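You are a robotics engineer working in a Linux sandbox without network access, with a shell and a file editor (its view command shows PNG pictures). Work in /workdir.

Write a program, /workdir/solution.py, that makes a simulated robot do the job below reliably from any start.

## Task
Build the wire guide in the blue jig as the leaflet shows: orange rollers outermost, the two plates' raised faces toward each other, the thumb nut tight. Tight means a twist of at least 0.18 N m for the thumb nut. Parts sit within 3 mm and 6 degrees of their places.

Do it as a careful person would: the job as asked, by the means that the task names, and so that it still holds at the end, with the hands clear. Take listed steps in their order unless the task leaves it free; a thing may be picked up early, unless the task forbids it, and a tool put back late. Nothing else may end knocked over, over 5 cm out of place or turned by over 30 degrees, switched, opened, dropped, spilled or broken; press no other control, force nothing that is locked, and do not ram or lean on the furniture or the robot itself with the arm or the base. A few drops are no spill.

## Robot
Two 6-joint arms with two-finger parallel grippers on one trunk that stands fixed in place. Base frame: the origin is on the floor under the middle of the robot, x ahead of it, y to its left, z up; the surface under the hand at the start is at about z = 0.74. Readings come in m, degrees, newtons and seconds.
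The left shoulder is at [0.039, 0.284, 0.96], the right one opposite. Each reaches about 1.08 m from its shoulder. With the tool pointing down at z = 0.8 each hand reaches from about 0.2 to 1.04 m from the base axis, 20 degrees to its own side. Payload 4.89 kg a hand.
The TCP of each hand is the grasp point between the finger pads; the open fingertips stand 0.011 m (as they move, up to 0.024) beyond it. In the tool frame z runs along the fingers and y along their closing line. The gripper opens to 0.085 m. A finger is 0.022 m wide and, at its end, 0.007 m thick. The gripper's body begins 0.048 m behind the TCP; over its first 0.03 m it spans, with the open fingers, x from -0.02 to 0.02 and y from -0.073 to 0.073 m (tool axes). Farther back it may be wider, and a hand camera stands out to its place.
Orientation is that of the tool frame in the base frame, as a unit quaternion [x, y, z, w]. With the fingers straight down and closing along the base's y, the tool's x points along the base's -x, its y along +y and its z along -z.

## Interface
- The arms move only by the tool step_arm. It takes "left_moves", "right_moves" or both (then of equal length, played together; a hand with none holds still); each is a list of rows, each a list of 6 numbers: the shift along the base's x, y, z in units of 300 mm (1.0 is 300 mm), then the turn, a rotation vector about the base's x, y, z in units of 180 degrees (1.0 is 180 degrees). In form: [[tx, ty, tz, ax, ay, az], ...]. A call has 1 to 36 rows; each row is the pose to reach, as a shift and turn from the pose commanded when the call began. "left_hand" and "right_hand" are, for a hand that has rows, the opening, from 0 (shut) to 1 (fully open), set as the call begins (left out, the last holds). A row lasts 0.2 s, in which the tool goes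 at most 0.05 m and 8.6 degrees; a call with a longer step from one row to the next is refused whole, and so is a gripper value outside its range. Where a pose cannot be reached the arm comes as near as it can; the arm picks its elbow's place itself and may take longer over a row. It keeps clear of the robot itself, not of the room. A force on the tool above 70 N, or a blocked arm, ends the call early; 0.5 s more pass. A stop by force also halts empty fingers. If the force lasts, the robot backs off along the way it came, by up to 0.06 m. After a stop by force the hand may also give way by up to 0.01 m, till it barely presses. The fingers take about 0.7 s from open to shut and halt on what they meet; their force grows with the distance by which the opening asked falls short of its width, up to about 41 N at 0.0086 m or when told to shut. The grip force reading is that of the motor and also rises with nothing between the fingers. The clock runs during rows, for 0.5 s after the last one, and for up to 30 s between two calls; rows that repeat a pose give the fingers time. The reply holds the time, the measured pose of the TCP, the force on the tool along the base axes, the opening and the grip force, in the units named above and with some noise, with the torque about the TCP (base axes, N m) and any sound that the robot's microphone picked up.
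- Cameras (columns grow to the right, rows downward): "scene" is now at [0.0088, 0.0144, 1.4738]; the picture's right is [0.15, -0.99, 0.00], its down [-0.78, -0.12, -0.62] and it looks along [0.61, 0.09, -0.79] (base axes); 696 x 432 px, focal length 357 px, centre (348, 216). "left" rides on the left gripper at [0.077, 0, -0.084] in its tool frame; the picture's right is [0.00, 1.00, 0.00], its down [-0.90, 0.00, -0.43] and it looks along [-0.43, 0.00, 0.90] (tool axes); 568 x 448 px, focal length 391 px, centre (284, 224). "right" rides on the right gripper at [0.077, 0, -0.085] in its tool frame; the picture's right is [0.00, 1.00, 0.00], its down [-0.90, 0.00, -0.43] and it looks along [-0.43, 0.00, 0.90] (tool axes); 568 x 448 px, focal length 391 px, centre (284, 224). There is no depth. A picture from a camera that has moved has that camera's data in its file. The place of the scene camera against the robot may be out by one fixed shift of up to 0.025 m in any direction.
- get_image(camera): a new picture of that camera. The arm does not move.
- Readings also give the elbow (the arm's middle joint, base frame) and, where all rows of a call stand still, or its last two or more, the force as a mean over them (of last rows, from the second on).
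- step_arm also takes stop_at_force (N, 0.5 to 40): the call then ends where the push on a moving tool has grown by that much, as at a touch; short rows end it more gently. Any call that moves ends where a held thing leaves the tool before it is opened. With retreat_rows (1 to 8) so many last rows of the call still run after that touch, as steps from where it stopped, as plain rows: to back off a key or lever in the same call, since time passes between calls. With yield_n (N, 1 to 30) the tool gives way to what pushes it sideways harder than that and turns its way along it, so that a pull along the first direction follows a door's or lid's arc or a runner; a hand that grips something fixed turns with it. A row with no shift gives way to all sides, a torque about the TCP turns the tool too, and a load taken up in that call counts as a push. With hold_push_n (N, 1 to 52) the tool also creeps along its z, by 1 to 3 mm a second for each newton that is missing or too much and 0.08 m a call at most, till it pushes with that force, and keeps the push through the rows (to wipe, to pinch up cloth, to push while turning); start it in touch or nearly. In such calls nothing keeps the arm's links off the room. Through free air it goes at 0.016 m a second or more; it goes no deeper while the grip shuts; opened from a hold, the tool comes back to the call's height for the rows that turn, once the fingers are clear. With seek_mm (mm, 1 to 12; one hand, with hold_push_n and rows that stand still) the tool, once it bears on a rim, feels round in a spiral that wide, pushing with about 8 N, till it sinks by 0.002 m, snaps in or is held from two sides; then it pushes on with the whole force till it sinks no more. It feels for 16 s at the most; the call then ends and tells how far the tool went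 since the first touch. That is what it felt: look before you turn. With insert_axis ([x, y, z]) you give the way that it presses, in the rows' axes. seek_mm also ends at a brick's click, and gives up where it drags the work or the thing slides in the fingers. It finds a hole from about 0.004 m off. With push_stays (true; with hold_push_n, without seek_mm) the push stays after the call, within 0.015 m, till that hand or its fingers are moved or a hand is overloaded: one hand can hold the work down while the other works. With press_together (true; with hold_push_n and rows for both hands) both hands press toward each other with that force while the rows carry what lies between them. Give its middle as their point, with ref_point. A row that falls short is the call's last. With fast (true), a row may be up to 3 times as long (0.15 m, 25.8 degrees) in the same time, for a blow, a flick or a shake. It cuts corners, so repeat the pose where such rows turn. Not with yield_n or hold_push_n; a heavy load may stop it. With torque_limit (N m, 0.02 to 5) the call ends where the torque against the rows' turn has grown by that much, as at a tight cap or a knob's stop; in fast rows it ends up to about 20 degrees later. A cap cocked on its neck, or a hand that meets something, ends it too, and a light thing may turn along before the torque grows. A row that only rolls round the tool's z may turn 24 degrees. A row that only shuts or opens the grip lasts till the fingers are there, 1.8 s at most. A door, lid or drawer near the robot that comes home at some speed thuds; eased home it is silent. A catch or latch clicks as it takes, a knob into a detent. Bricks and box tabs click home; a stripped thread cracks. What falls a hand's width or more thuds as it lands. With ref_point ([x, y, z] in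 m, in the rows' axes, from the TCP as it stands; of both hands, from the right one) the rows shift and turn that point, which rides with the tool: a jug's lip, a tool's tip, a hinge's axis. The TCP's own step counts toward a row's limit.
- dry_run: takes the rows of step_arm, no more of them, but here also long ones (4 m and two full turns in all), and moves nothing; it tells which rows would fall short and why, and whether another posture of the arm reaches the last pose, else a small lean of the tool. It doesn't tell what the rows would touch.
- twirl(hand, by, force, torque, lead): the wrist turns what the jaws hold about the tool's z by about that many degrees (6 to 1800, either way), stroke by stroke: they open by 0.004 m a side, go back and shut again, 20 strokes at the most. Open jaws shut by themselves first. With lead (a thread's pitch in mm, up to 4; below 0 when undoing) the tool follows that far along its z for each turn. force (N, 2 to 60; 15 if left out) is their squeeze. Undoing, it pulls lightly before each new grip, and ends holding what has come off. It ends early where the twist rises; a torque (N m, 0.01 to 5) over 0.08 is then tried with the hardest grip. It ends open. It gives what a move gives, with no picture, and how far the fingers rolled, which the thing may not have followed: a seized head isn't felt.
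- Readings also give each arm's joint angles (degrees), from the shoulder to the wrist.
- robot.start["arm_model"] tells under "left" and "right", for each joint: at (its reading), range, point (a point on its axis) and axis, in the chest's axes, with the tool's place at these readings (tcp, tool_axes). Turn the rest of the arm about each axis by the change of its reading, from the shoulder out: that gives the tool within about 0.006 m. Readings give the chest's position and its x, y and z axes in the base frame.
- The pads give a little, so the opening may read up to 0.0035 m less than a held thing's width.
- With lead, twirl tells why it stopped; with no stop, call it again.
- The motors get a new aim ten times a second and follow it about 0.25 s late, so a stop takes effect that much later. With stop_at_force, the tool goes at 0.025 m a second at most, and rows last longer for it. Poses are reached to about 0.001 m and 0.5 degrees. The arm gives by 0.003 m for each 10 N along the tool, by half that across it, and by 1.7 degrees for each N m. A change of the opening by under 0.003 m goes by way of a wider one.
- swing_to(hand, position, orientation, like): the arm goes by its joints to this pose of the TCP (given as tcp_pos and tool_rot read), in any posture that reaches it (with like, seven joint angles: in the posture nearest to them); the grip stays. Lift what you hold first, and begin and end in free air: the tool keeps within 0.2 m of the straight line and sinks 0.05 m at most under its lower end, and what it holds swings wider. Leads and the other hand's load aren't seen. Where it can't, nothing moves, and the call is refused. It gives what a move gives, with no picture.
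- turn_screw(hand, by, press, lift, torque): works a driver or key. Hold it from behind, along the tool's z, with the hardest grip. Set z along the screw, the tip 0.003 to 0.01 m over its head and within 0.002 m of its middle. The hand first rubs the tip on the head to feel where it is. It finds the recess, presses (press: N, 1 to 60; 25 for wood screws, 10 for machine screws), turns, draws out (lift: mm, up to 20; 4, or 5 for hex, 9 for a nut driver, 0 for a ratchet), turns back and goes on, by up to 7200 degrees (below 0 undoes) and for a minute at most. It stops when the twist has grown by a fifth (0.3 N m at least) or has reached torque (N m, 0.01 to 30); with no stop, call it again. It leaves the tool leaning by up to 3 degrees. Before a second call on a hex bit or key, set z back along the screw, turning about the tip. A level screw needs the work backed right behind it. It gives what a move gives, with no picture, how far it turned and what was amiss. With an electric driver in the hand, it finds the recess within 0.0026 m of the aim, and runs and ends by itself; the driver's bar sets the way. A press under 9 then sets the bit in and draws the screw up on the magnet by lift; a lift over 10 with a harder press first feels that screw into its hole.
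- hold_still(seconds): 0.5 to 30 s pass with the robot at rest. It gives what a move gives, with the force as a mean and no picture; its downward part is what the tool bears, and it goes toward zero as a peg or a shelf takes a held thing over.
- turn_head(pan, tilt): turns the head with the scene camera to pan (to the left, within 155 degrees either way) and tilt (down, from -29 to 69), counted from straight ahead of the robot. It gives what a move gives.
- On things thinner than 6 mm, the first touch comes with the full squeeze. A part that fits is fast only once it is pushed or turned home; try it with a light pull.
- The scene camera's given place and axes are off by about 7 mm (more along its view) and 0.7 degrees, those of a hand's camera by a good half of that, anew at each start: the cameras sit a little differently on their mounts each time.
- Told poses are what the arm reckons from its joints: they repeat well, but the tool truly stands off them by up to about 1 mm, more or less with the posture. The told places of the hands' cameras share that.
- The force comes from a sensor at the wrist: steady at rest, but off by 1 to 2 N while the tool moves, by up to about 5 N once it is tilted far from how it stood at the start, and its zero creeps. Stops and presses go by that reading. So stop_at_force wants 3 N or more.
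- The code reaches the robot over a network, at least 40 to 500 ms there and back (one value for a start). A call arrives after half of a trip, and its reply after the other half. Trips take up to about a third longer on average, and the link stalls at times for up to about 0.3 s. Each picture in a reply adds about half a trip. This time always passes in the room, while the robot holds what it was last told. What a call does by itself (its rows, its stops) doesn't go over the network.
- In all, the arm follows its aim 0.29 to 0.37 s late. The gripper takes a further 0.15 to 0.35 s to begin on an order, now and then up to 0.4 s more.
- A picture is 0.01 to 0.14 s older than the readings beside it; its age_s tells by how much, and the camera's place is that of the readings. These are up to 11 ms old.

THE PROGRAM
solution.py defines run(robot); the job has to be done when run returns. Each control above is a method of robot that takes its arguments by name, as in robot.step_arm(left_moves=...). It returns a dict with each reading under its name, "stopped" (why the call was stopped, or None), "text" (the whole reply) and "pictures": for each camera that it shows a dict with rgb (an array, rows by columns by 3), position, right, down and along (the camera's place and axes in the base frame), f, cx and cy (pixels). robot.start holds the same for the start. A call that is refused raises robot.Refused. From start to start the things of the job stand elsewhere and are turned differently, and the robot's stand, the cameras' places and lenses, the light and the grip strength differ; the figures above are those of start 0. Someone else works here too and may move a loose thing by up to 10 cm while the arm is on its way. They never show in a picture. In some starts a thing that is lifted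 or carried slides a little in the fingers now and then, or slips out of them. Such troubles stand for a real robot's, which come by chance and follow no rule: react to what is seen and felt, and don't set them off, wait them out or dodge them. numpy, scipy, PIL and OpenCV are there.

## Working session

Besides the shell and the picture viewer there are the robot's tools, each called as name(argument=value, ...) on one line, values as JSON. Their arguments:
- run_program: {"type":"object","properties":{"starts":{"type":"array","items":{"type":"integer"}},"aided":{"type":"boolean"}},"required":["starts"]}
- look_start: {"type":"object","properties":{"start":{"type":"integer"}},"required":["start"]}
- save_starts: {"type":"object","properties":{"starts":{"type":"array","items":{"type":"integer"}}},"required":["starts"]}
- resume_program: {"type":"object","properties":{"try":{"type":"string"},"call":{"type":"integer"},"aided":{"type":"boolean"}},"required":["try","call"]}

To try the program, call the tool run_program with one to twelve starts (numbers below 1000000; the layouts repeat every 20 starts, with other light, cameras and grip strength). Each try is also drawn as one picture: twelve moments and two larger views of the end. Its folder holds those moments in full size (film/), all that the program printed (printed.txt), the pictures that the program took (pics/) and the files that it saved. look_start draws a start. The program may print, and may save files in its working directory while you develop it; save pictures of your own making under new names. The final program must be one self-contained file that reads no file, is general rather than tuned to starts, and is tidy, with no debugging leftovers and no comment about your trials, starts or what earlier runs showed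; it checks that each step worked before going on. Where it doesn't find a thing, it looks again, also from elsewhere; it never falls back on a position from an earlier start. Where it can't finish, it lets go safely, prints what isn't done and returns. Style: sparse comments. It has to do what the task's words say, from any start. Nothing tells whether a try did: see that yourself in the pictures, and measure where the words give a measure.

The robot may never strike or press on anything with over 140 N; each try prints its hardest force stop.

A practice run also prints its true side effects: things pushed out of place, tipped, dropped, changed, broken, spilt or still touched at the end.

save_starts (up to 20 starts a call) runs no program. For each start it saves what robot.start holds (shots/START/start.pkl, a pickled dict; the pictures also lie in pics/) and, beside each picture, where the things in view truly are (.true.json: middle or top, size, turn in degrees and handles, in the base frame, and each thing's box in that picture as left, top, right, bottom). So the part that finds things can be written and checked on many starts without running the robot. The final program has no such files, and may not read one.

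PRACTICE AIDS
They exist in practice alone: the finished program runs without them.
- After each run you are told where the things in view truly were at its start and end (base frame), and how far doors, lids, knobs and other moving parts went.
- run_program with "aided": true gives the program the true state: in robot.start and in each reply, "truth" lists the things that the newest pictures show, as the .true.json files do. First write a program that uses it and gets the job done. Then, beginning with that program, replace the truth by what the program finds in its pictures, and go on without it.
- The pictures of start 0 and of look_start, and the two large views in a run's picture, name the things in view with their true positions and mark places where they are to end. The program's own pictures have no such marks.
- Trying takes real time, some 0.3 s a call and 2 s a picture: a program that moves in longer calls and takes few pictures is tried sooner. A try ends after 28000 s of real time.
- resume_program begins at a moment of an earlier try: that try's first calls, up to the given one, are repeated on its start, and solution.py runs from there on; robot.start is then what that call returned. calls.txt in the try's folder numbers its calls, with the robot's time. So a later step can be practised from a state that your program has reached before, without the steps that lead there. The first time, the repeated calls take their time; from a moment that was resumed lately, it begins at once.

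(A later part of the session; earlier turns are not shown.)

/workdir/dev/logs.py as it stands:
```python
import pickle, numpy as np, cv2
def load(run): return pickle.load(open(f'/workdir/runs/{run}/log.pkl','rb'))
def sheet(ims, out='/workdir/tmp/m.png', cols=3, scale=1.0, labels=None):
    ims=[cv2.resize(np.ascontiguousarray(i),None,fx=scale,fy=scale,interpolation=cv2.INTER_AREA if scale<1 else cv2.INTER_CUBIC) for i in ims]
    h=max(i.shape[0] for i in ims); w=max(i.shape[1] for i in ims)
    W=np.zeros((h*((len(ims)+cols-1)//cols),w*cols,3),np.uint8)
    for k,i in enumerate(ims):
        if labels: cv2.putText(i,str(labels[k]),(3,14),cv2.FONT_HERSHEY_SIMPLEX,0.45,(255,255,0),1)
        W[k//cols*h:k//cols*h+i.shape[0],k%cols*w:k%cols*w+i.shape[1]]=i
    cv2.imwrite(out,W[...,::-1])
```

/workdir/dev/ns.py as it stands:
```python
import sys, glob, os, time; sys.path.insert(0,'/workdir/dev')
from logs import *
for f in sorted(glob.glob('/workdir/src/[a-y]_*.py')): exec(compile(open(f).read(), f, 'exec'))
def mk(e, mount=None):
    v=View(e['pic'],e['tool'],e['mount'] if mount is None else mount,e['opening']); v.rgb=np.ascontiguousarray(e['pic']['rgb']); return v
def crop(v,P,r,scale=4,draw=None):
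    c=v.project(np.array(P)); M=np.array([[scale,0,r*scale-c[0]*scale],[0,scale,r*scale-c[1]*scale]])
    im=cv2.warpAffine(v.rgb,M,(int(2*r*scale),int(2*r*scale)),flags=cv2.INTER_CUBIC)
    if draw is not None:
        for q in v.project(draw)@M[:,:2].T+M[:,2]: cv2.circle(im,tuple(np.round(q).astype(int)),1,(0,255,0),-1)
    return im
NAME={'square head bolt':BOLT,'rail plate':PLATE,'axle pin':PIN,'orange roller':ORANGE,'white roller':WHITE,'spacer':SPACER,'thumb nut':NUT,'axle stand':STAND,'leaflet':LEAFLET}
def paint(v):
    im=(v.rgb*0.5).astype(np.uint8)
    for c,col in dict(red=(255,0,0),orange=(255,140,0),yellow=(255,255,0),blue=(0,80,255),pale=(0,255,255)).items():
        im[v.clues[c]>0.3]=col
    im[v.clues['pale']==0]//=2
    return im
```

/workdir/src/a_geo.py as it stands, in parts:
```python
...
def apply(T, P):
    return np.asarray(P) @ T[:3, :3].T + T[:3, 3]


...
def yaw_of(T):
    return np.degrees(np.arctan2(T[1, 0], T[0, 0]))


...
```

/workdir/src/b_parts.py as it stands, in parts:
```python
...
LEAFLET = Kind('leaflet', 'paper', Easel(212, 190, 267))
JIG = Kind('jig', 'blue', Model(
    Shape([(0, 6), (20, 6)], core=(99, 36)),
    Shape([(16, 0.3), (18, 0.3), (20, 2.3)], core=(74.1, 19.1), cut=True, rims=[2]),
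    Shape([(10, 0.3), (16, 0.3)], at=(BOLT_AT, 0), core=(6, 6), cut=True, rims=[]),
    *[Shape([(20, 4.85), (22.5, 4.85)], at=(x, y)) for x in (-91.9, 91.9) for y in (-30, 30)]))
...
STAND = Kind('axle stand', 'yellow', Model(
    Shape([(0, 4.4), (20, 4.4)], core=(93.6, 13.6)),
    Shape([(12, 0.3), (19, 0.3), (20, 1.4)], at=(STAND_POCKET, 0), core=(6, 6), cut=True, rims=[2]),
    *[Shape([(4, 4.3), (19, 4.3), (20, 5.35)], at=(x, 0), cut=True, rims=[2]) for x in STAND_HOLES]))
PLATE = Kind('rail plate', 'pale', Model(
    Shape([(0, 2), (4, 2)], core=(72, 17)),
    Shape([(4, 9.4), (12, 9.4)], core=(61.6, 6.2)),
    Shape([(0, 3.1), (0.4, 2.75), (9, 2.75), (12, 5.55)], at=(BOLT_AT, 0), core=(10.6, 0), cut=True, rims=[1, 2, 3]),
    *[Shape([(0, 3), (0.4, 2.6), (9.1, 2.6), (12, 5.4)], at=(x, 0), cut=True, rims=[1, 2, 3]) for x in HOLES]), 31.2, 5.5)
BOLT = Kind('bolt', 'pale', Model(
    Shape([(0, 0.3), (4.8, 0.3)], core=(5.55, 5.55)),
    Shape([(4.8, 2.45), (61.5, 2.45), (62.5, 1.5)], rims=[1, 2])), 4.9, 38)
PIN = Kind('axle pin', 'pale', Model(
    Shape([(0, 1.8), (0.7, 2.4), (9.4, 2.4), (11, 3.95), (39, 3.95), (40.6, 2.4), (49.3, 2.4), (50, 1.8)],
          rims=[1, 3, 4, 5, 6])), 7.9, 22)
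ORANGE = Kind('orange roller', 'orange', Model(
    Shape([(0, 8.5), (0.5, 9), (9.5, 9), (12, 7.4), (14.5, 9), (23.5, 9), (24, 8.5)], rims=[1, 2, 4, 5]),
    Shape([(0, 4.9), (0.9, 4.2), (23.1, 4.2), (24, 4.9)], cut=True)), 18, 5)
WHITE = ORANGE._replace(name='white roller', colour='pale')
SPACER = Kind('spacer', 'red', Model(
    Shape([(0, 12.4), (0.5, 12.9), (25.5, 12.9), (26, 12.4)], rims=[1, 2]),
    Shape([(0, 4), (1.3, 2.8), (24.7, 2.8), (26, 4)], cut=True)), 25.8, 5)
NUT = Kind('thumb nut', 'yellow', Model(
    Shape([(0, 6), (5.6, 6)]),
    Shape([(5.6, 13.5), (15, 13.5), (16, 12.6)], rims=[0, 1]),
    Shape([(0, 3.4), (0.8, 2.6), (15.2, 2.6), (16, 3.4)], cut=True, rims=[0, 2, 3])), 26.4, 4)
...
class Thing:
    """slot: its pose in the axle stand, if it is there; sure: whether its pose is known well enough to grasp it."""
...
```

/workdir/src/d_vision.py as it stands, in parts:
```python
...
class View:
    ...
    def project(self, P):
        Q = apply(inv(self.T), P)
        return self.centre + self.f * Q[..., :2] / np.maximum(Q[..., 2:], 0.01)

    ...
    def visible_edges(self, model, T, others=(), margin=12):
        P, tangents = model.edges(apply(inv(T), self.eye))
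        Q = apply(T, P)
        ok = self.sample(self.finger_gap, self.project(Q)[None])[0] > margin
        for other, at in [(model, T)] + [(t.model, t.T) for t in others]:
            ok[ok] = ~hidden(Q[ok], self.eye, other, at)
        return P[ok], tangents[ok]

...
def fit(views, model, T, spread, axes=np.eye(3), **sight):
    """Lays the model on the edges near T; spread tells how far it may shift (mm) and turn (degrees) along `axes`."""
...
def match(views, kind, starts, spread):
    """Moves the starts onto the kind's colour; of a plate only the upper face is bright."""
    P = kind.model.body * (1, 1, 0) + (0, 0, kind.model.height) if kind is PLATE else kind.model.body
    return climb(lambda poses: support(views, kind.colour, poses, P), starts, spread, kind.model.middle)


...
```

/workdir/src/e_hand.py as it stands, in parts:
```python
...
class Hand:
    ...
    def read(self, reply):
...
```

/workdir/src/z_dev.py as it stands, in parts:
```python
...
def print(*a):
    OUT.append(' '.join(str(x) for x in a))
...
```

```bash
cd /workdir && cat >> dev/ns.py <<'E'
KINDS={k.name:k for k in (LEAFLET,JIG,STAND,PLATE,BOLT,PIN,ORANGE,WHITE,SPACER,NUT)}
def load2(run):
    L=load(run)
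    for e in L:
        if e['pic']['rgb'].ndim<3: e['pic']['rgb']=cv2.imdecode(e['pic']['rgb'],cv2.IMREAD_COLOR)
    return L
def things_of(e): return [Thing(KINDS[n],T,sure=s) for n,T,s in e['things']]
def overlay(v,pairs,scale=1):
    im=cv2.resize(v.rgb,None,fx=scale,fy=scale,interpolation=cv2.INTER_CUBIC)
    for m,T in pairs:
        P=m.hull if isinstance(m,Easel) else v.visible_edges(m,T,margin=2)[0]
        for q in (v.project(apply(T,P))+0.5)*scale-0.5:
            if abs(q).max()<5000: cv2.circle(im,tuple(np.round(q).astype(int)),0 if scale<2 else 1,(0,255,0),-1)
    return im
E
cat > dev/t4.py <<'E'
exec(open('/workdir/dev/ns.py').read())
L=load2('010_start5')
es=[e for e in L if e['tag']=='calibrate'][:4]
jig=[t for t in things_of(es[0]) if t.kind is JIG][0]; print(jig.T[:3,3],yaw_of(jig.T))
ims=[]
for e in es:
    v=mk(e)
    P,sc=match([v],JIG,[jig.T]*20,[5,5,3,0,0,1.5]); T=P[0]
    f=fit([v],JIG.model,T,[3,3,3,0.7,0.7,1]); print(T[:3,3].round(4),yaw_of(T).round(1),sc[0],f.T[:3,3].round(4),f.share)
    ims+= [overlay(v,[(JIG.model,T)]),overlay(v,[(JIG.model,f.T)])]
sheet(ims,cols=4,scale=0.8)
E
python3 dev/t4.py
```

```text
[0.6138439  0.07523295 0.74      ] 89.7487708366661
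[0.6235 0.0745 0.7265] 90.3 0.8517834 [0.6199 0.0785 0.7313] 0.29609929078014185
[0.6162 0.0719 0.732 ] 89.2 0.915137 [0.614  0.0753 0.742 ] 0.7721280602636534
[0.6271 0.07   0.728 ] 90.8 0.9598217 [0.6232 0.0748 0.725 ] 0.24328358208955222
[0.607  0.0616 0.7321] 89.9 0.962383 [0.6073 0.0677 0.7308] 0.3862433862433862
```

View /workdir/tmp/m.png

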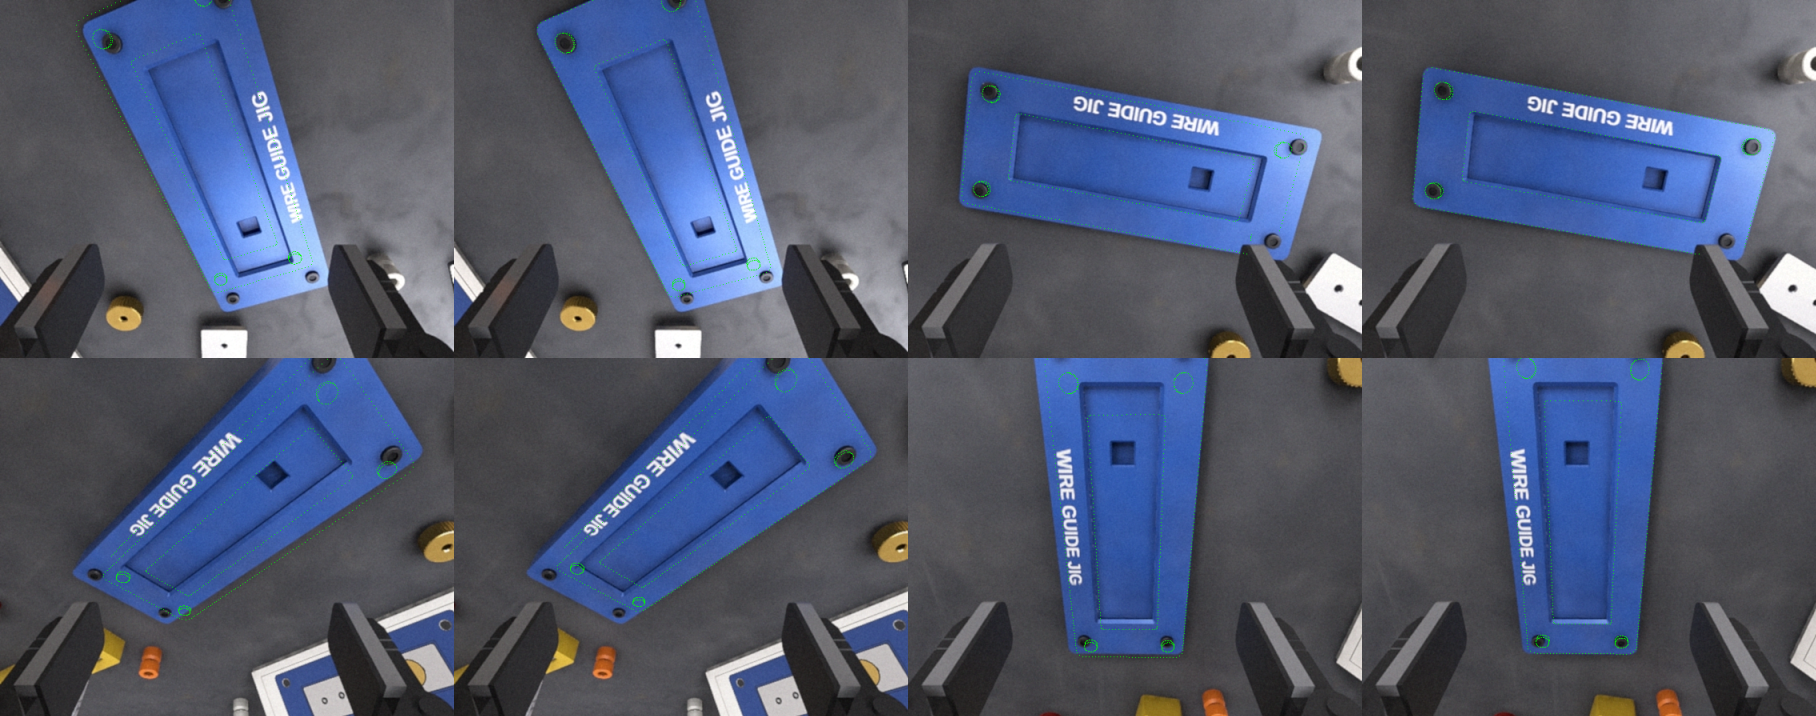

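```bash
cd /workdir; cat build.sh; wc -l src/*; cat src/a_geo.py src/b_parts.py
```

```text
#!/bin/bash
# usage: build.sh final | build.sh dev "python settings"
cd /workdir
if [ "$1" = final ]; then cat src/[a-y]_*.py > solution.py
else { cat src/[a-y]_*.py; echo; echo "DROPS, DROP_CHANCE, DROP_AT, DROP_TILT, SEED, TWIRL = (), 1, (0, 1), (30, 60), 0, False"; echo "$2"; cat src/z_dev.py; } > solution.py; fi
python3 -c "import ast;ast.parse(open('solution.py').read())" && wc -l solution.py
  161 src/a_geo.py
   74 src/b_parts.py
   56 src/c_gripper.py
  277 src/d_vision.py
   94 src/e_hand.py
   66 src/f_grasps.py
  187 src/g_cell.py
  288 src/h_job.py
   88 src/z_dev.py
 1291 total
"""Builds the wire guide in the blue jig: bolt, plate, pins, rollers, spacer, plate, thumb nut."""
from collections import namedtuple
from functools import lru_cache

import cv2
import numpy as np
from scipy.optimize import least_squares
from scipy.spatial.transform import Rotation as Rot

MM = 0.001
TABLE = 0.74


# ---------------------------------------------------------------- poses

def pose(xyz=(0, 0, 0), rot=None):
    T = np.eye(4)
    T[:3, 3] = xyz
    if rot is not None:
        T[:3, :3] = rot
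    return T


def turn(axis, degrees):
    return Rot.from_euler(axis, degrees, degrees=True).as_matrix()


def flat(x, y, z, yaw=0.0):
    return pose((x, y, z), turn('z', yaw))


def twist(v):
    """Pose from a shift in mm and a rotation vector in degrees."""
    return pose(np.asarray(v[:3]) * MM, Rot.from_rotvec(np.radians(v[3:])).as_matrix())


def raised(T, dz):
    return pose((0, 0, dz)) @ T


def apply(T, P):
    return np.asarray(P) @ T[:3, :3].T + T[:3, 3]


def inv(T):
    return pose(-T[:3, :3].T @ T[:3, 3], T[:3, :3].T)


def yaw_of(T):
    return np.degrees(np.arctan2(T[1, 0], T[0, 0]))


def tilt_of(T):
    return np.degrees(np.arccos(np.clip(T[2, 2], -1, 1)))


def wrap(degrees):
    return (degrees + 180) % 360 - 180


FLIP = pose(rot=turn('x', 180))


# ---------------------------------------------------------------- shapes

class Shape:
    """A rectangle (half sides `core`) grown by a radius that varies with z; all in mm."""

    def __init__(self, profile, at=(0, 0), core=(0, 0), cut=False, rims=None):
        self.z, self.r = np.array(profile, float).T * MM
        self.at, self.core, self.cut = np.array(at) * MM, np.array(core) * MM, cut
        self.rims = range(len(profile)) if rims is None else rims

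    def distance(self, P):
        d, z = np.abs(P[..., :2] - self.at) - self.core, P[..., 2]
        side = np.hypot(np.maximum(d[..., 0], 0), np.maximum(d[..., 1], 0)) + np.minimum(d.max(axis=-1), 0)
        side -= np.interp(z, self.z, self.r)
        if self.cut:
            return np.maximum(side, self.z[0] - z) if self.z[0] > 0 else side
        return np.maximum(side, np.maximum(self.z[0] - z, z - self.z[-1]))

    def rim(self, k):
        """Points and tangents round the k-th level."""
        r, P, N = self.r[k], [], []
        count = 3 if self.core.any() else int(np.clip(r / (0.6 * MM), 2, 10))
        for q, (sx, sy) in enumerate([(1, 1), (-1, 1), (-1, -1), (1, -1)]):
            a = (q + (np.arange(count) + 0.5) / count) * np.pi / 2
            corner = self.core * (sx, sy)
            N.append(np.c_[np.cos(a), np.sin(a)])
            P.append(corner + r * N[-1])
            side = self.core * (-sy, sx) - corner
            steps = int(round(np.abs(side).sum() / (2.5 * MM)))
            if steps:
                N.append(np.tile([np.cos((q + 1) * np.pi / 2), np.sin((q + 1) * np.pi / 2)], (steps, 1)))
                P.append(corner + r * N[-1] + side * ((np.arange(steps) + 0.5) / steps)[:, None])
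        P, N = np.vstack(P) + self.at, np.vstack(N)
        return np.c_[P, np.full(len(P), self.z[k])], np.c_[-N[:, 1], N[:, 0], np.zeros(len(N))]

    def flanks(self, eye):
        """The outline of the round walls as seen from eye."""
        P, d = [np.zeros((0, 3))], eye[:2] - self.at
        for k in range(len(self.z) - 1):
            r, steps = self.r[k], int((self.z[k + 1] - self.z[k]) / (1.2 * MM))
            if self.cut or self.core.any() or r != self.r[k + 1] or steps < 2 or np.hypot(*d) < 1.5 * r:
                continue
            z = np.linspace(self.z[k], self.z[k + 1], steps + 2)[1:-1]
            for sign in (-1, 1):
                a = np.arctan2(d[1], d[0]) + sign * np.arccos(r / np.hypot(*d))
                P.append(np.c_[np.tile(self.at + r * np.array([np.cos(a), np.sin(a)]), (steps, 1)), z])
        P = np.vstack(P)
        return P, np.tile([0.0, 0.0, 1.0], (len(P), 1))


class Model:
    """Shapes joined and cut. `points` lie on its edges, `hull` on its outside, `body` within it."""

    def __init__(self, *shapes):
        self.shapes = shapes
        self.points, self.tangents = map(np.vstack, zip(*[s.rim(k) for s in shapes for k in s.rims]))
        self.hull = np.vstack([s.rim(k)[0] for s in shapes if not s.cut for k in range(len(s.z))])
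        low, high = self.hull.min(axis=0), self.hull.max(axis=0)
        self.middle, self.height = (low + high) / 2, high[2]
        P = np.random.default_rng(0).uniform(low, high, (1500, 3))
        self.body = P[self.distance(P) < 0][:160]

    def distance(self, P):
        d = np.full(P.shape[:-1], np.inf)
        for s in self.shapes:
            d = np.maximum(d, -s.distance(P)) if s.cut else np.minimum(d, s.distance(P))
        return d

    def edges(self, eye):
        return map(np.vstack, zip((self.points, self.tangents), *[s.flanks(eye) for s in self.shapes]))


class Easel:
    """The leaflet: a sheet that rises backward from its foot at y = 0, solid underneath."""

    def __init__(self, half, depth, height):
        self.half, self.slope = half * MM, np.array([0, depth, height]) * MM
        x, s = np.linspace(-self.half, self.half, 60), np.linspace(0, 1, 40)
        self.hull = np.vstack([self.on_sheet(x, 0), self.on_sheet(x, 1)] + [self.on_sheet(e, s) for e in x[[0, -1]]])
        self.hull = np.vstack([self.hull, self.hull * (1, 1, 0)])
        self.middle, self.height = self.slope / 2, self.slope[2]

    def on_sheet(self, x, s):
        return np.reshape(x, (-1, 1)) * np.array([1.0, 0, 0]) + np.reshape(s, (-1, 1)) * self.slope

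    def distance(self, P):
        normal = np.cross((1, 0, 0), self.slope) / np.linalg.norm(self.slope)
        return np.max([P @ normal, np.abs(P[..., 0]) - self.half, P[..., 1] - self.slope[1], P[..., 2] - self.height], axis=0)


RAY = np.r_[np.arange(0.3, 4, 0.4), np.arange(4, 30, 1.0), np.arange(30, 90, 2.0)] * MM


def hidden(P, eye, model, T, margin=-0.1 * MM):
    d = eye - P
    d /= np.linalg.norm(d, axis=1, keepdims=True)
    return (model.distance(apply(inv(T), P[:, None] + d[:, None] * RAY[:, None])) < margin).any(axis=1)


# ---------------------------------------------------------------- the things of the job (mm)

HOLES = (-8, 12, 34, 55)
BOLT_AT = -40.4
STAND_HOLES = (-40, 0, 40, 80)
STAND_POCKET = -80

# width: across the place where it is gripped; tip: how far above its foot the fingertips end
Kind = namedtuple('Kind', 'name colour model width tip', defaults=(0, 0))

LEAFLET = Kind('leaflet', 'paper', Easel(212, 190, 267))
JIG = Kind('jig', 'blue', Model(
    Shape([(0, 6), (20, 6)], core=(99, 36)),
    Shape([(16, 0.3), (18, 0.3), (20, 2.3)], core=(74.1, 19.1), cut=True, rims=[2]),
    Shape([(10, 0.3), (16, 0.3)], at=(BOLT_AT, 0), core=(6, 6), cut=True, rims=[]),
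    *[Shape([(20, 4.85), (22.5, 4.85)], at=(x, y)) for x in (-91.9, 91.9) for y in (-30, 30)]))
POCKET = Model(Shape([(15, 0.3), (16, 0.3)], at=(BOLT_AT, 0), core=(6, 6), rims=[1]))
LETTERING = np.array([(x, y, 20) for x in (-47, 47) for y in (-35, -26)]) * MM
STAND = Kind('axle stand', 'yellow', Model(
    Shape([(0, 4.4), (20, 4.4)], core=(93.6, 13.6)),
    Shape([(12, 0.3), (19, 0.3), (20, 1.4)], at=(STAND_POCKET, 0), core=(6, 6), cut=True, rims=[2]),
    *[Shape([(4, 4.3), (19, 4.3), (20, 5.35)], at=(x, 0), cut=True, rims=[2]) for x in STAND_HOLES]))
PLATE = Kind('rail plate', 'pale', Model(
    Shape([(0, 2), (4, 2)], core=(72, 17)),
    Shape([(4, 9.4), (12, 9.4)], core=(61.6, 6.2)),
    Shape([(0, 3.1), (0.4, 2.75), (9, 2.75), (12, 5.55)], at=(BOLT_AT, 0), core=(10.6, 0), cut=True, rims=[1, 2, 3]),
    *[Shape([(0, 3), (0.4, 2.6), (9.1, 2.6), (12, 5.4)], at=(x, 0), cut=True, rims=[1, 2, 3]) for x in HOLES]), 31.2, 5.5)
BOLT = Kind('bolt', 'pale', Model(
    Shape([(0, 0.3), (4.8, 0.3)], core=(5.55, 5.55)),
    Shape([(4.8, 2.45), (61.5, 2.45), (62.5, 1.5)], rims=[1, 2])), 4.9, 38)
PIN = Kind('axle pin', 'pale', Model(
    Shape([(0, 1.8), (0.7, 2.4), (9.4, 2.4), (11, 3.95), (39, 3.95), (40.6, 2.4), (49.3, 2.4), (50, 1.8)],
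          rims=[1, 3, 4, 5, 6])), 7.9, 22)
ORANGE = Kind('orange roller', 'orange', Model(
    Shape([(0, 8.5), (0.5, 9), (9.5, 9), (12, 7.4), (14.5, 9), (23.5, 9), (24, 8.5)], rims=[1, 2, 4, 5]),
    Shape([(0, 4.9), (0.9, 4.2), (23.1, 4.2), (24, 4.9)], cut=True)), 18, 5)
WHITE = ORANGE._replace(name='white roller', colour='pale')
SPACER = Kind('spacer', 'red', Model(
    Shape([(0, 12.4), (0.5, 12.9), (25.5, 12.9), (26, 12.4)], rims=[1, 2]),
    Shape([(0, 4), (1.3, 2.8), (24.7, 2.8), (26, 4)], cut=True)), 25.8, 5)
NUT = Kind('thumb nut', 'yellow', Model(
    Shape([(0, 6), (5.6, 6)]),
    Shape([(5.6, 13.5), (15, 13.5), (16, 12.6)], rims=[0, 1]),
    Shape([(0, 3.4), (0.8, 2.6), (15.2, 2.6), (16, 3.4)], cut=True, rims=[0, 2, 3])), 26.4, 4)

# x, z: the place in the jig; entry: how far the part goes down over or into what takes it
Step = namedtuple('Step', 'name kind x z entry flipped', defaults=(False,))
STEPS = [Step('bolt', BOLT, BOLT_AT, 10, 6),
         Step('lower plate', PLATE, 0, 16, 57),
         *[Step(f'pin {k + 1}', PIN, HOLES[k], 16, 12) for k in (3, 2, 1, 0)],
         *[Step(f'roller {k + 1}', ORANGE if k in (0, 3) else WHITE, HOLES[k], 28, 38) for k in (3, 2, 1, 0)],
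         Step('spacer', SPACER, BOLT_AT, 28, 45),
         Step('upper plate', PLATE, 0, 66, 19, True),
         Step('thumb nut', NUT, BOLT_AT, 70.4, 3)]
NUT_SEAT = 66
THREAD_PITCH = 0.8
NUT_TORQUE = 0.25


class Thing:
    """slot: its pose in the axle stand, if it is there; sure: whether its pose is known well enough to grasp it."""

    def __init__(self, kind, T, slot=None, sure=True):
        self.kind, self.model, self.T, self.slot, self.sure = kind, kind.model, T, slot, sure

    @property
    def centre(self):
        return apply(self.T, self.model.middle)

    @property
    def hull(self):
        return apply(self.T, self.model.hull)
```

```bash
cd /workdir; cat src/c_gripper.py src/d_vision.py
```

```text
# ---------------------------------------------------------------- the gripper's shape

DOWN = pose(rot=turn('y', 180))


def hand_pose(xyz, yaw, lean=0.0):
    """Fingers down, the camera looking toward yaw; lean tips the fingers that way too."""
    return pose(xyz, turn('z', yaw) @ turn('y', -lean)) @ DOWN


def hand_yaw(T):
    return np.degrees(np.arctan2(-T[0, 1], T[1, 1]))


def tip_reach(opening):
    return float(np.interp(opening, [0, 0.021, 0.042, 0.064, 0.085], [24, 24, 22.2, 17.8, 11])) * MM


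def finger_boxes(opening):
    """Boxes (x0, x1, y0, y1, z0, z1) round the fingers, in mm in the tool frame."""
    half, tip = opening / MM / 2, tip_reach(opening) / MM
    parts = [(11, half, half + 7.5, tip - 38, tip), (7, half + 7, half + 13, tip - 40, tip - 11),
             (19, half + 2, half + 20, -70, tip - 37), (14, half + 20, max(half + 36, 52), -70, tip - 41)]
    return [(-x, x, *sorted((s * y0, s * y1)), z0, z1) for x, y0, y1, z0, z1 in parts for s in (-1, 1)]


@lru_cache(64)
def hand_points(opening):
    """Points on the fingers, the palm, the camera and the wrist."""
    body = [(-20, 20, -70, 70, -78, -48), (-42, 42, -50, 50, -170, -78), (40, 105, -25, 25, -115, -62),
            (-55, 55, -55, 55, -300, -170)]
    points = []
    for box in finger_boxes(opening) + body:
        step = 3 if box[5] > 0 else 5 if box[5] > -60 else 8 if box[5] > -100 else 20
        axes = [np.linspace(a, b, int(np.ceil((b - a) / step)) + 1) for a, b in zip(box[::2], box[1::2])]
        P = np.stack(np.meshgrid(*axes), -1).reshape(-1, 3)
        points.append(P[((P == P.min(axis=0)) | (P == P.max(axis=0))).any(axis=1)])
    return np.vstack(points) * MM


def gaps(poses, points, things):
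    """For each pose, how far the points that ride with it stay from the things and the table."""
    boxes = [(t, inv(t.T), t.hull.min(axis=0) - 0.02, t.hull.max(axis=0) + 0.02) for t in things]
    out = []
    for T in poses:
        P = apply(T, points)
        low, high = P.min(axis=0), P.max(axis=0)
        gap = min(0.02, low[2] - TABLE)
        for thing, back, a, b in boxes:
            if (a < high).all() and (b > low).all():
                near = P[((P > a) & (P < b)).all(axis=1)]
                gap = thing.model.distance(apply(back, near)).min(initial=gap)
        out.append(gap)
    return np.array(out)


# ---------------------------------------------------------------- seeing

# share: the part of the model's visible edges that the pictures show; merit also grows with their number
Fit = namedtuple('Fit', 'T share merit')

HUES = {'red': (-2, 14), 'orange': (22.5, 10.5), 'yellow': (48, 15), 'blue': (220, 30)}


class View:
    """A picture of a hand's camera. Its clues tell by colour: 1 for it, -1 against, 0 for hidden or explained."""

    def __init__(self, picture, tool, mount, opening):
        self.soft = cv2.GaussianBlur(picture['rgb'].astype(np.float32), (0, 0), 0.7)
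        self.f, self.centre = picture['f'], np.array([picture['cx'], picture['cy']]) - 0.5
        self.picture, self.tool, self.opening, self.T = picture, tool, opening, tool @ mount
        fingers = [np.stack(np.meshgrid(*np.reshape(box, (3, 2)) * MM), -1).reshape(-1, 3) for box in finger_boxes(opening)]
        self.fingers = np.max([self.outline(apply(tool, P), 0) for P in fingers], axis=0)
        self.finger_gap = cv2.distanceTransform(1 - self.fingers, cv2.DIST_L2, 3)
        gx, gy = (cv2.Sobel(self.soft, cv2.CV_32F, *d) / 4 for d in ((1, 0), (0, 1)))
        xx, xy, yy = (gx * gx).sum(axis=2), (gx * gy).sum(axis=2), (gy * gy).sum(axis=2)
        self.grain = cv2.GaussianBlur(np.dstack([xx - yy, 2 * xy]) / (xx + yy + 400)[..., None], (0, 0), 1)
        self.sort_colours()

    @property
    def eye(self):
        return self.T[:3, 3]

    def project(self, P):
        Q = apply(inv(self.T), P)
        return self.centre + self.f * Q[..., :2] / np.maximum(Q[..., 2:], 0.01)

    def on_plane(self, uv, z):
        d = np.c_[(uv - self.centre) / self.f, np.ones(len(uv))] @ self.T[:3, :3].T
        return self.eye + d * (z - self.eye[2]) / np.minimum(d[:, 2:], -1e-3)

    def sample(self, image, uv):
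        uv = uv.astype(np.float32)
        return cv2.remap(image, uv[..., 0], uv[..., 1], cv2.INTER_LINEAR)

    def outline(self, P, grow):
        mask = np.zeros(self.soft.shape[:2], np.uint8)
        P = P[(P - self.eye) @ self.T[:3, 2] > 0.01]
        if len(P) > 2:
            cv2.fillConvexPoly(mask, cv2.convexHull(np.round(self.project(P)).astype(np.int32)), 1)
        return cv2.dilate(mask, np.ones((2 * grow + 1,) * 2, np.uint8))

    def sort_colours(self):
        free = self.finger_gap > 14
        sat = cv2.cvtColor(self.soft, cv2.COLOR_RGB2HSV)[..., 1]
        balanced = self.soft / np.median(self.soft[free & (sat <= max(0.3, np.quantile(sat[free], 0.1)))], axis=0)
        hue, sat, _ = cv2.split(cv2.cvtColor(balanced, cv2.COLOR_RGB2HSV))
        masks = {name: (sat > 0.4) & (np.abs(wrap(hue - middle)) < half) for name, (middle, half) in HUES.items()}
        light, size = balanced.min(axis=2), int(0.07 * self.f / (self.eye[2] - TABLE))
        ground = cv2.GaussianBlur(np.where(sat > 0.3, 1, light), (0, 0), 2.5) + 9 * ~free
        ground = cv2.morphologyEx(ground.astype(np.float32), cv2.MORPH_OPEN, np.ones((size, size), np.uint8))
        masks['pale'] = (sat < 0.4) & (light > 1.35 * np.maximum(ground, 0.8))
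        self.clues = {name: cv2.GaussianBlur(2 * mask.astype(np.float32) - 1, (0, 0), 1) * free for name, mask in masks.items()}

    def explain(self, things):
        for thing in things:
            covered = {thing.kind.colour: thing.hull, 'pale': thing.hull}
            if thing.kind is JIG:
                covered['pale'] = apply(thing.T, LETTERING)
            if thing.kind is LEAFLET:
                covered = dict.fromkeys(self.clues, thing.hull)
            for colour, P in covered.items():
                self.clues[colour] *= 1 - self.outline(P, 4)

    def table_points(self):
        """Points round the largest even patch, which is the table top."""
        blurred = cv2.GaussianBlur(self.soft.mean(axis=2), (0, 0), 2)
        even = (np.hypot(*np.gradient(blurred)) < 2.5) & (self.finger_gap > 14)
        _, labels, stats, _ = cv2.connectedComponentsWithStats(cv2.erode(even.astype(np.uint8), np.ones((5, 5), np.uint8)))
        patch = np.argwhere(labels == 1 + stats[1:, cv2.CC_STAT_AREA].argmax())[:, ::-1]
        return self.on_plane(cv2.convexHull(patch.astype(np.int32))[:, 0], TABLE)[:, :2]

    def visible_edges(self, model, T, others=(), margin=12):
        P, tangents = model.edges(apply(inv(T), self.eye))
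        Q = apply(T, P)
        ok = self.sample(self.finger_gap, self.project(Q)[None])[0] > margin
        for other, at in [(model, T)] + [(t.model, t.T) for t in others]:
            ok[ok] = ~hidden(Q[ok], self.eye, other, at)
        return P[ok], tangents[ok]

    def find_edges(self, P, tangents, reach):
        """For each point: the normal in the picture, the nearest strong edge along it and its strength."""
        uv = self.project(P)
        t = self.project(P + 1e-4 * tangents) - uv
        t /= np.linalg.norm(t, axis=1, keepdims=True) + 1e-9
        n = np.c_[-t[:, 1], t[:, 0]]
        s = np.arange(-reach - 1, reach + 1.01, 0.5)
        line = uv[:, None] + n[:, None] * s[:, None]
        profile = sum(self.sample(self.soft, line + k * t[:, None]) for k in (-1, 0, 1)) / 3
        g = np.linalg.norm(profile[:, 2:] - profile[:, :-2], axis=2)
        left, mid, right, s = g[:, :-2], g[:, 1:-1], g[:, 2:], s[2:-2]
        rank = np.where((mid >= left) & (mid > right), np.sqrt(mid) * np.exp(-0.5 * (s / (0.8 * reach)) ** 2), 0)
        i, k = np.arange(len(P)), rank.argmax(axis=1)
        a, b, c = left[i, k], mid[i, k], right[i, k]
        shift = s[k] + 0.25 * np.clip((c - a) / np.maximum(2 * b - a - c, 1e-6), -1, 1)
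        return n, uv + n * shift[:, None], np.where(rank[i, k] > 0, b, 0)


def solve(views, model, place, spread, reaches=(3, 2, 2, 1.5), **sight):
    """Finds x so that the model at place(x, view) lies on the edges. Also returns how well each edge point is met."""
    spread = np.asarray(spread, float)
    x, free = np.zeros(len(spread)), np.flatnonzero(spread)
    edges = [(view, *view.visible_edges(model, place(x, view), **sight)) for view in views]
    for reach in reaches:
        H, b, met = np.diag(1 / spread[free] ** 2), x[free] / spread[free] ** 2, []
        for view, P, tangents in edges:
            if len(P) < 8:
                continue
            T = place(x, view)
            n, target, strength = view.find_edges(apply(T, P), tangents @ T[:3, :3].T, reach)
            r, *nudged = [((view.project(apply(place(at, view), P)) - target) * n).sum(axis=1)
                          for at in [x, *(x + 0.01 * np.eye(len(x))[free])]]
            J = (np.array(nudged) - r) / 0.01
            w = np.clip((strength - 4) / 16, 0, 1) / (1 + (r / (0.35 * reach)) ** 2)
            H, b = H + (J * w) @ J.T, b + (J * w) @ r
            met.extend(np.exp(-0.5 * (r / 0.6) ** 2) * np.clip(strength / 30, 0, 1))
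        x[free] -= np.linalg.solve(H, b)
    return x, np.array(met or [0.0])


def place_all(poses, P):
    return P @ poses[:, :3, :3].transpose(0, 2, 1) + poses[:, None, :3, 3]


def climb(score, starts, spread, middle, rounds=40, axes=np.eye(3)):
    """Improves each of the poses by random steps about `middle`. Returns them and their scores, best first."""
    rng, poses = np.random.default_rng(0), np.array(starts)
    best = score(poses)
    for scale in np.geomspace(1, 0.08, rounds):
        step, trial = rng.normal(size=(len(poses), 6)) * spread * scale, poses.copy()
        trial[:, :3, :3] = Rot.from_rotvec(np.radians(step[:, 3:] @ axes.T)).as_matrix() @ poses[:, :3, :3]
        trial[:, :3, 3] += (poses[:, :3, :3] - trial[:, :3, :3]) @ middle + step[:, :3] @ axes.T * MM
        new = score(trial)
        poses[new > best], best = trial[new > best], np.maximum(new, best)
    order = np.argsort(-best)
    return poses[order], best[order]


def fit(views, model, T, spread, axes=np.eye(3), **sight):
    """Lays the model on the edges near T; spread tells how far it may shift (mm) and turn (degrees) along `axes`."""
    edges = []
    for view in views:
        P, tangents = (a[::1 + len(a) // 200] for a in view.visible_edges(model, T, **sight))
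        du, dv = (view.project(apply(T, P + 1e-4 * tangents)) - view.project(apply(T, P))).T
        if len(P):
            edges.append((view, P, np.c_[np.cos(2 * np.arctan2(du, -dv)), np.sin(2 * np.arctan2(du, -dv))]))
    if not edges:
        return Fit(T, 0.0, 0.0)
    along = lambda poses: sum((v.sample(v.grain, v.project(place_all(poses, P))) * n).sum(axis=(1, 2)) for v, P, n in edges)
    T = climb(along, [T] * 40, np.multiply(spread, 0.7), model.middle, 30, axes)[0][0]
    frame = pose(apply(T, model.middle), axes)
    place = lambda x, view=None: frame @ twist(x) @ inv(frame) @ T
    x, met = solve(views, model, place, spread, **sight)
    return Fit(place(x), (met > 0.2).mean(), (met - 0.25).sum())


def best_fit(fits):
    return max(fits, key=lambda f: f.merit)


def support(views, colour, poses, P, weight=1.0):
    """For each pose, the mean clue under the points P, summed over the views."""
    Q = place_all(poses, P)
    return sum((view.sample(view.clues[colour], view.project(Q)) * weight).mean(axis=1) for view in views)


def match(views, kind, starts, spread):
    """Moves the starts onto the kind's colour; of a plate only the upper face is bright."""
    P = kind.model.body * (1, 1, 0) + (0, 0, kind.model.height) if kind is PLATE else kind.model.body
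    return climb(lambda poses: support(views, kind.colour, poses, P), starts, spread, kind.model.middle)


def find_leaflet(views):
    """Its foot is a bright edge of the right length that ends on dark table at both sides."""
    values = [view.soft.mean(axis=2) for view in views]
    dark, bright = np.quantile(values, [0.5, 0.97])
    for view, value in zip(views, values):
        paper = np.clip((value - (dark + bright) / 2) * 4 / (bright - dark), -1, 1)
        view.clues['paper'] = (cv2.GaussianBlur(paper, (0, 0), 1.5) * (view.finger_gap > 14)).astype(np.float32)
    sheet = LEAFLET.model
    x, s = np.linspace(-1, 1, 40) * (sheet.half - 0.006), np.linspace(0.015, 0.15, 12)
    inside = np.vstack([sheet.on_sheet(x, 0.012), sheet.on_sheet(x[0], s), sheet.on_sheet(x[-1], s)])
    outside = inside + np.repeat([(0, -0.008, -0.003), (-0.011, 0, 0), (0.011, 0, 0)], [40, 12, 12], axis=0)
    P, weight = np.vstack([inside, outside]), np.repeat([1, -1], len(inside))
    rng = np.random.default_rng(0)
    edge = np.vstack([v.on_plane(np.argwhere(np.diff(v.clues['paper'], axis=0) > 0.3)[:, ::-1], TABLE) for v in views])
    if not len(edge):
        return None
    starts = np.array([flat(*p, rng.uniform(-135, -45)) for p in rng.choice(edge, 6000)])
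    rate = lambda poses: support(views, 'paper', poses, P, weight)
    poses, scores = climb(rate, starts[np.argsort(-rate(starts))[:60]], [6, 40, 0, 0, 0, 2], np.zeros(3), 120)
    return Thing(LEAFLET, poses[0]) if scores[0] > 0.5 else None


def blobs(views, kind, z, allowed):
    """Places at height z where a patch of the kind's colour is large enough to be part of it."""
    size = np.sort(np.ptp(kind.model.hull, axis=0))
    places = []
    for view in views:
        _, _, stats, centres = cv2.connectedComponentsWithStats((view.clues[kind.colour] > 0.3).astype(np.uint8))
        P = view.on_plane(centres[1:], z)
        area = stats[1:, cv2.CC_STAT_AREA] * (np.linalg.norm(P - view.eye, axis=1) / view.f) ** 2
        places += [p for p in P[area > 0.08 * size[1] * size[2]] if allowed(p)]
    return places


def turned(kind, T, A):
    """The pose T turned by A about the thing's middle."""
    return T @ pose(kind.model.middle) @ A @ pose(-kind.model.middle)


def twins(kind, T):
    """Poses that cover about the same pixels as T."""
    turns = [np.eye(4), flat(0, 0, 0, 180)] if kind in (STAND, PLATE) else [np.eye(4)]
    if kind is PLATE:
        turns += [A @ FLIP for A in turns]
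    return [turned(kind, T, A) for A in turns]


def find(views, kind, allowed):
    """The things of a kind that stand on the table, surest first; marks them as explained."""
    found, long = [], kind in (JIG, STAND, PLATE)
    for _ in range(4):
        places = blobs(views, kind, TABLE + kind.model.height / 2, allowed)
        if not places:
            break
        starts = [flat(x, y, TABLE, yaw) for x, y, _ in places for yaw in range(0, 180, 12 if long else 45)]
        poses, scores = match(views, kind, starts, [15, 15, 0, 0, 0, 8] if long else [5, 5, 0, 0, 0, 0])
        if scores[0] < 0.4:
            break
        best = best_fit(fit(views, kind.model, T, [3, 3, 0, 0, 0, 2 * long]) for T in twins(kind, poses[0]))
        found.append((best.share * min(scores[0], 1.5), Thing(kind, best.T, sure=best.share > 0.5 and scores[0] > 0.7)))
        for view in views:
            view.explain([found[-1][1]])
    return [thing for _, thing in sorted(found, key=lambda f: -f[0])]


def recognise(views, kind, allowed, others):
    """Finds a part that may lie in any way, also on top of other things."""
    places = [p for z in (0.006, 0.026) for p in blobs(views, kind, TABLE + z, allowed)]
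    if not places:
        return None
    ways = [turn('z', yaw) @ turn('y', 0 if kind is PLATE else 90) for yaw in range(0, 360, 15)]
    if kind in (ORANGE, WHITE, SPACER, NUT):
        ways += [np.eye(3), turn('x', 180)] * 4
    starts = np.array([pose(p - R @ kind.model.middle, R) for p in places for R in ways])
    poses, scores = match(views, kind, starts, [5, 5, 4, 5, 5, 10])
    if scores[0] < 0.2:
        return None
    distinct = []
    for T in poses[scores > 0.7 * scores[0]]:
        if len(distinct) < 6 and all(np.abs(T - U)[:3, 2 * (kind is not PLATE)].max() > 0.25 or
                                     np.linalg.norm(T[:3, 3] - U[:3, 3]) > 0.01 for U in distinct):
            distinct.append(T)
    starts = [U for T in distinct for U in twins(kind, T)]
    if kind is BOLT:
        starts = [T @ flat(0, 0, 0, spin) for T in starts for spin in (0, 30, 60)]
    best = best_fit(fit(views, kind.model, T, [2, 2, 2, 6, 6, 6], others=others) for T in starts)
    return fit(views, kind.model, best.T, [1, 1, 1, 3, 3, 3], others=others)


def settled(kind, T):
    """A pose that is close to resting on the table is put right on it."""
    if apply(T, kind.model.hull)[:, 2].min() > TABLE + 2.5 * MM:
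        return T
    axis, middle = T[:3, 2], apply(T, kind.model.middle)
    rests = [np.array([0, 0, np.sign(axis[2])])] + [axis * (1, 1, 0)] * (kind not in (BOLT, PLATE))
    rest = max(rests, key=lambda r: r @ axis)
    if rest @ axis > np.cos(np.radians(5 if kind is PLATE else 8)) ** 2:
        T = pose(middle, Rot.from_rotvec(np.cross(axis, rest)).as_matrix()) @ pose(-middle) @ T
    return raised(T, TABLE - apply(T, kind.model.hull)[:, 2].min())
```

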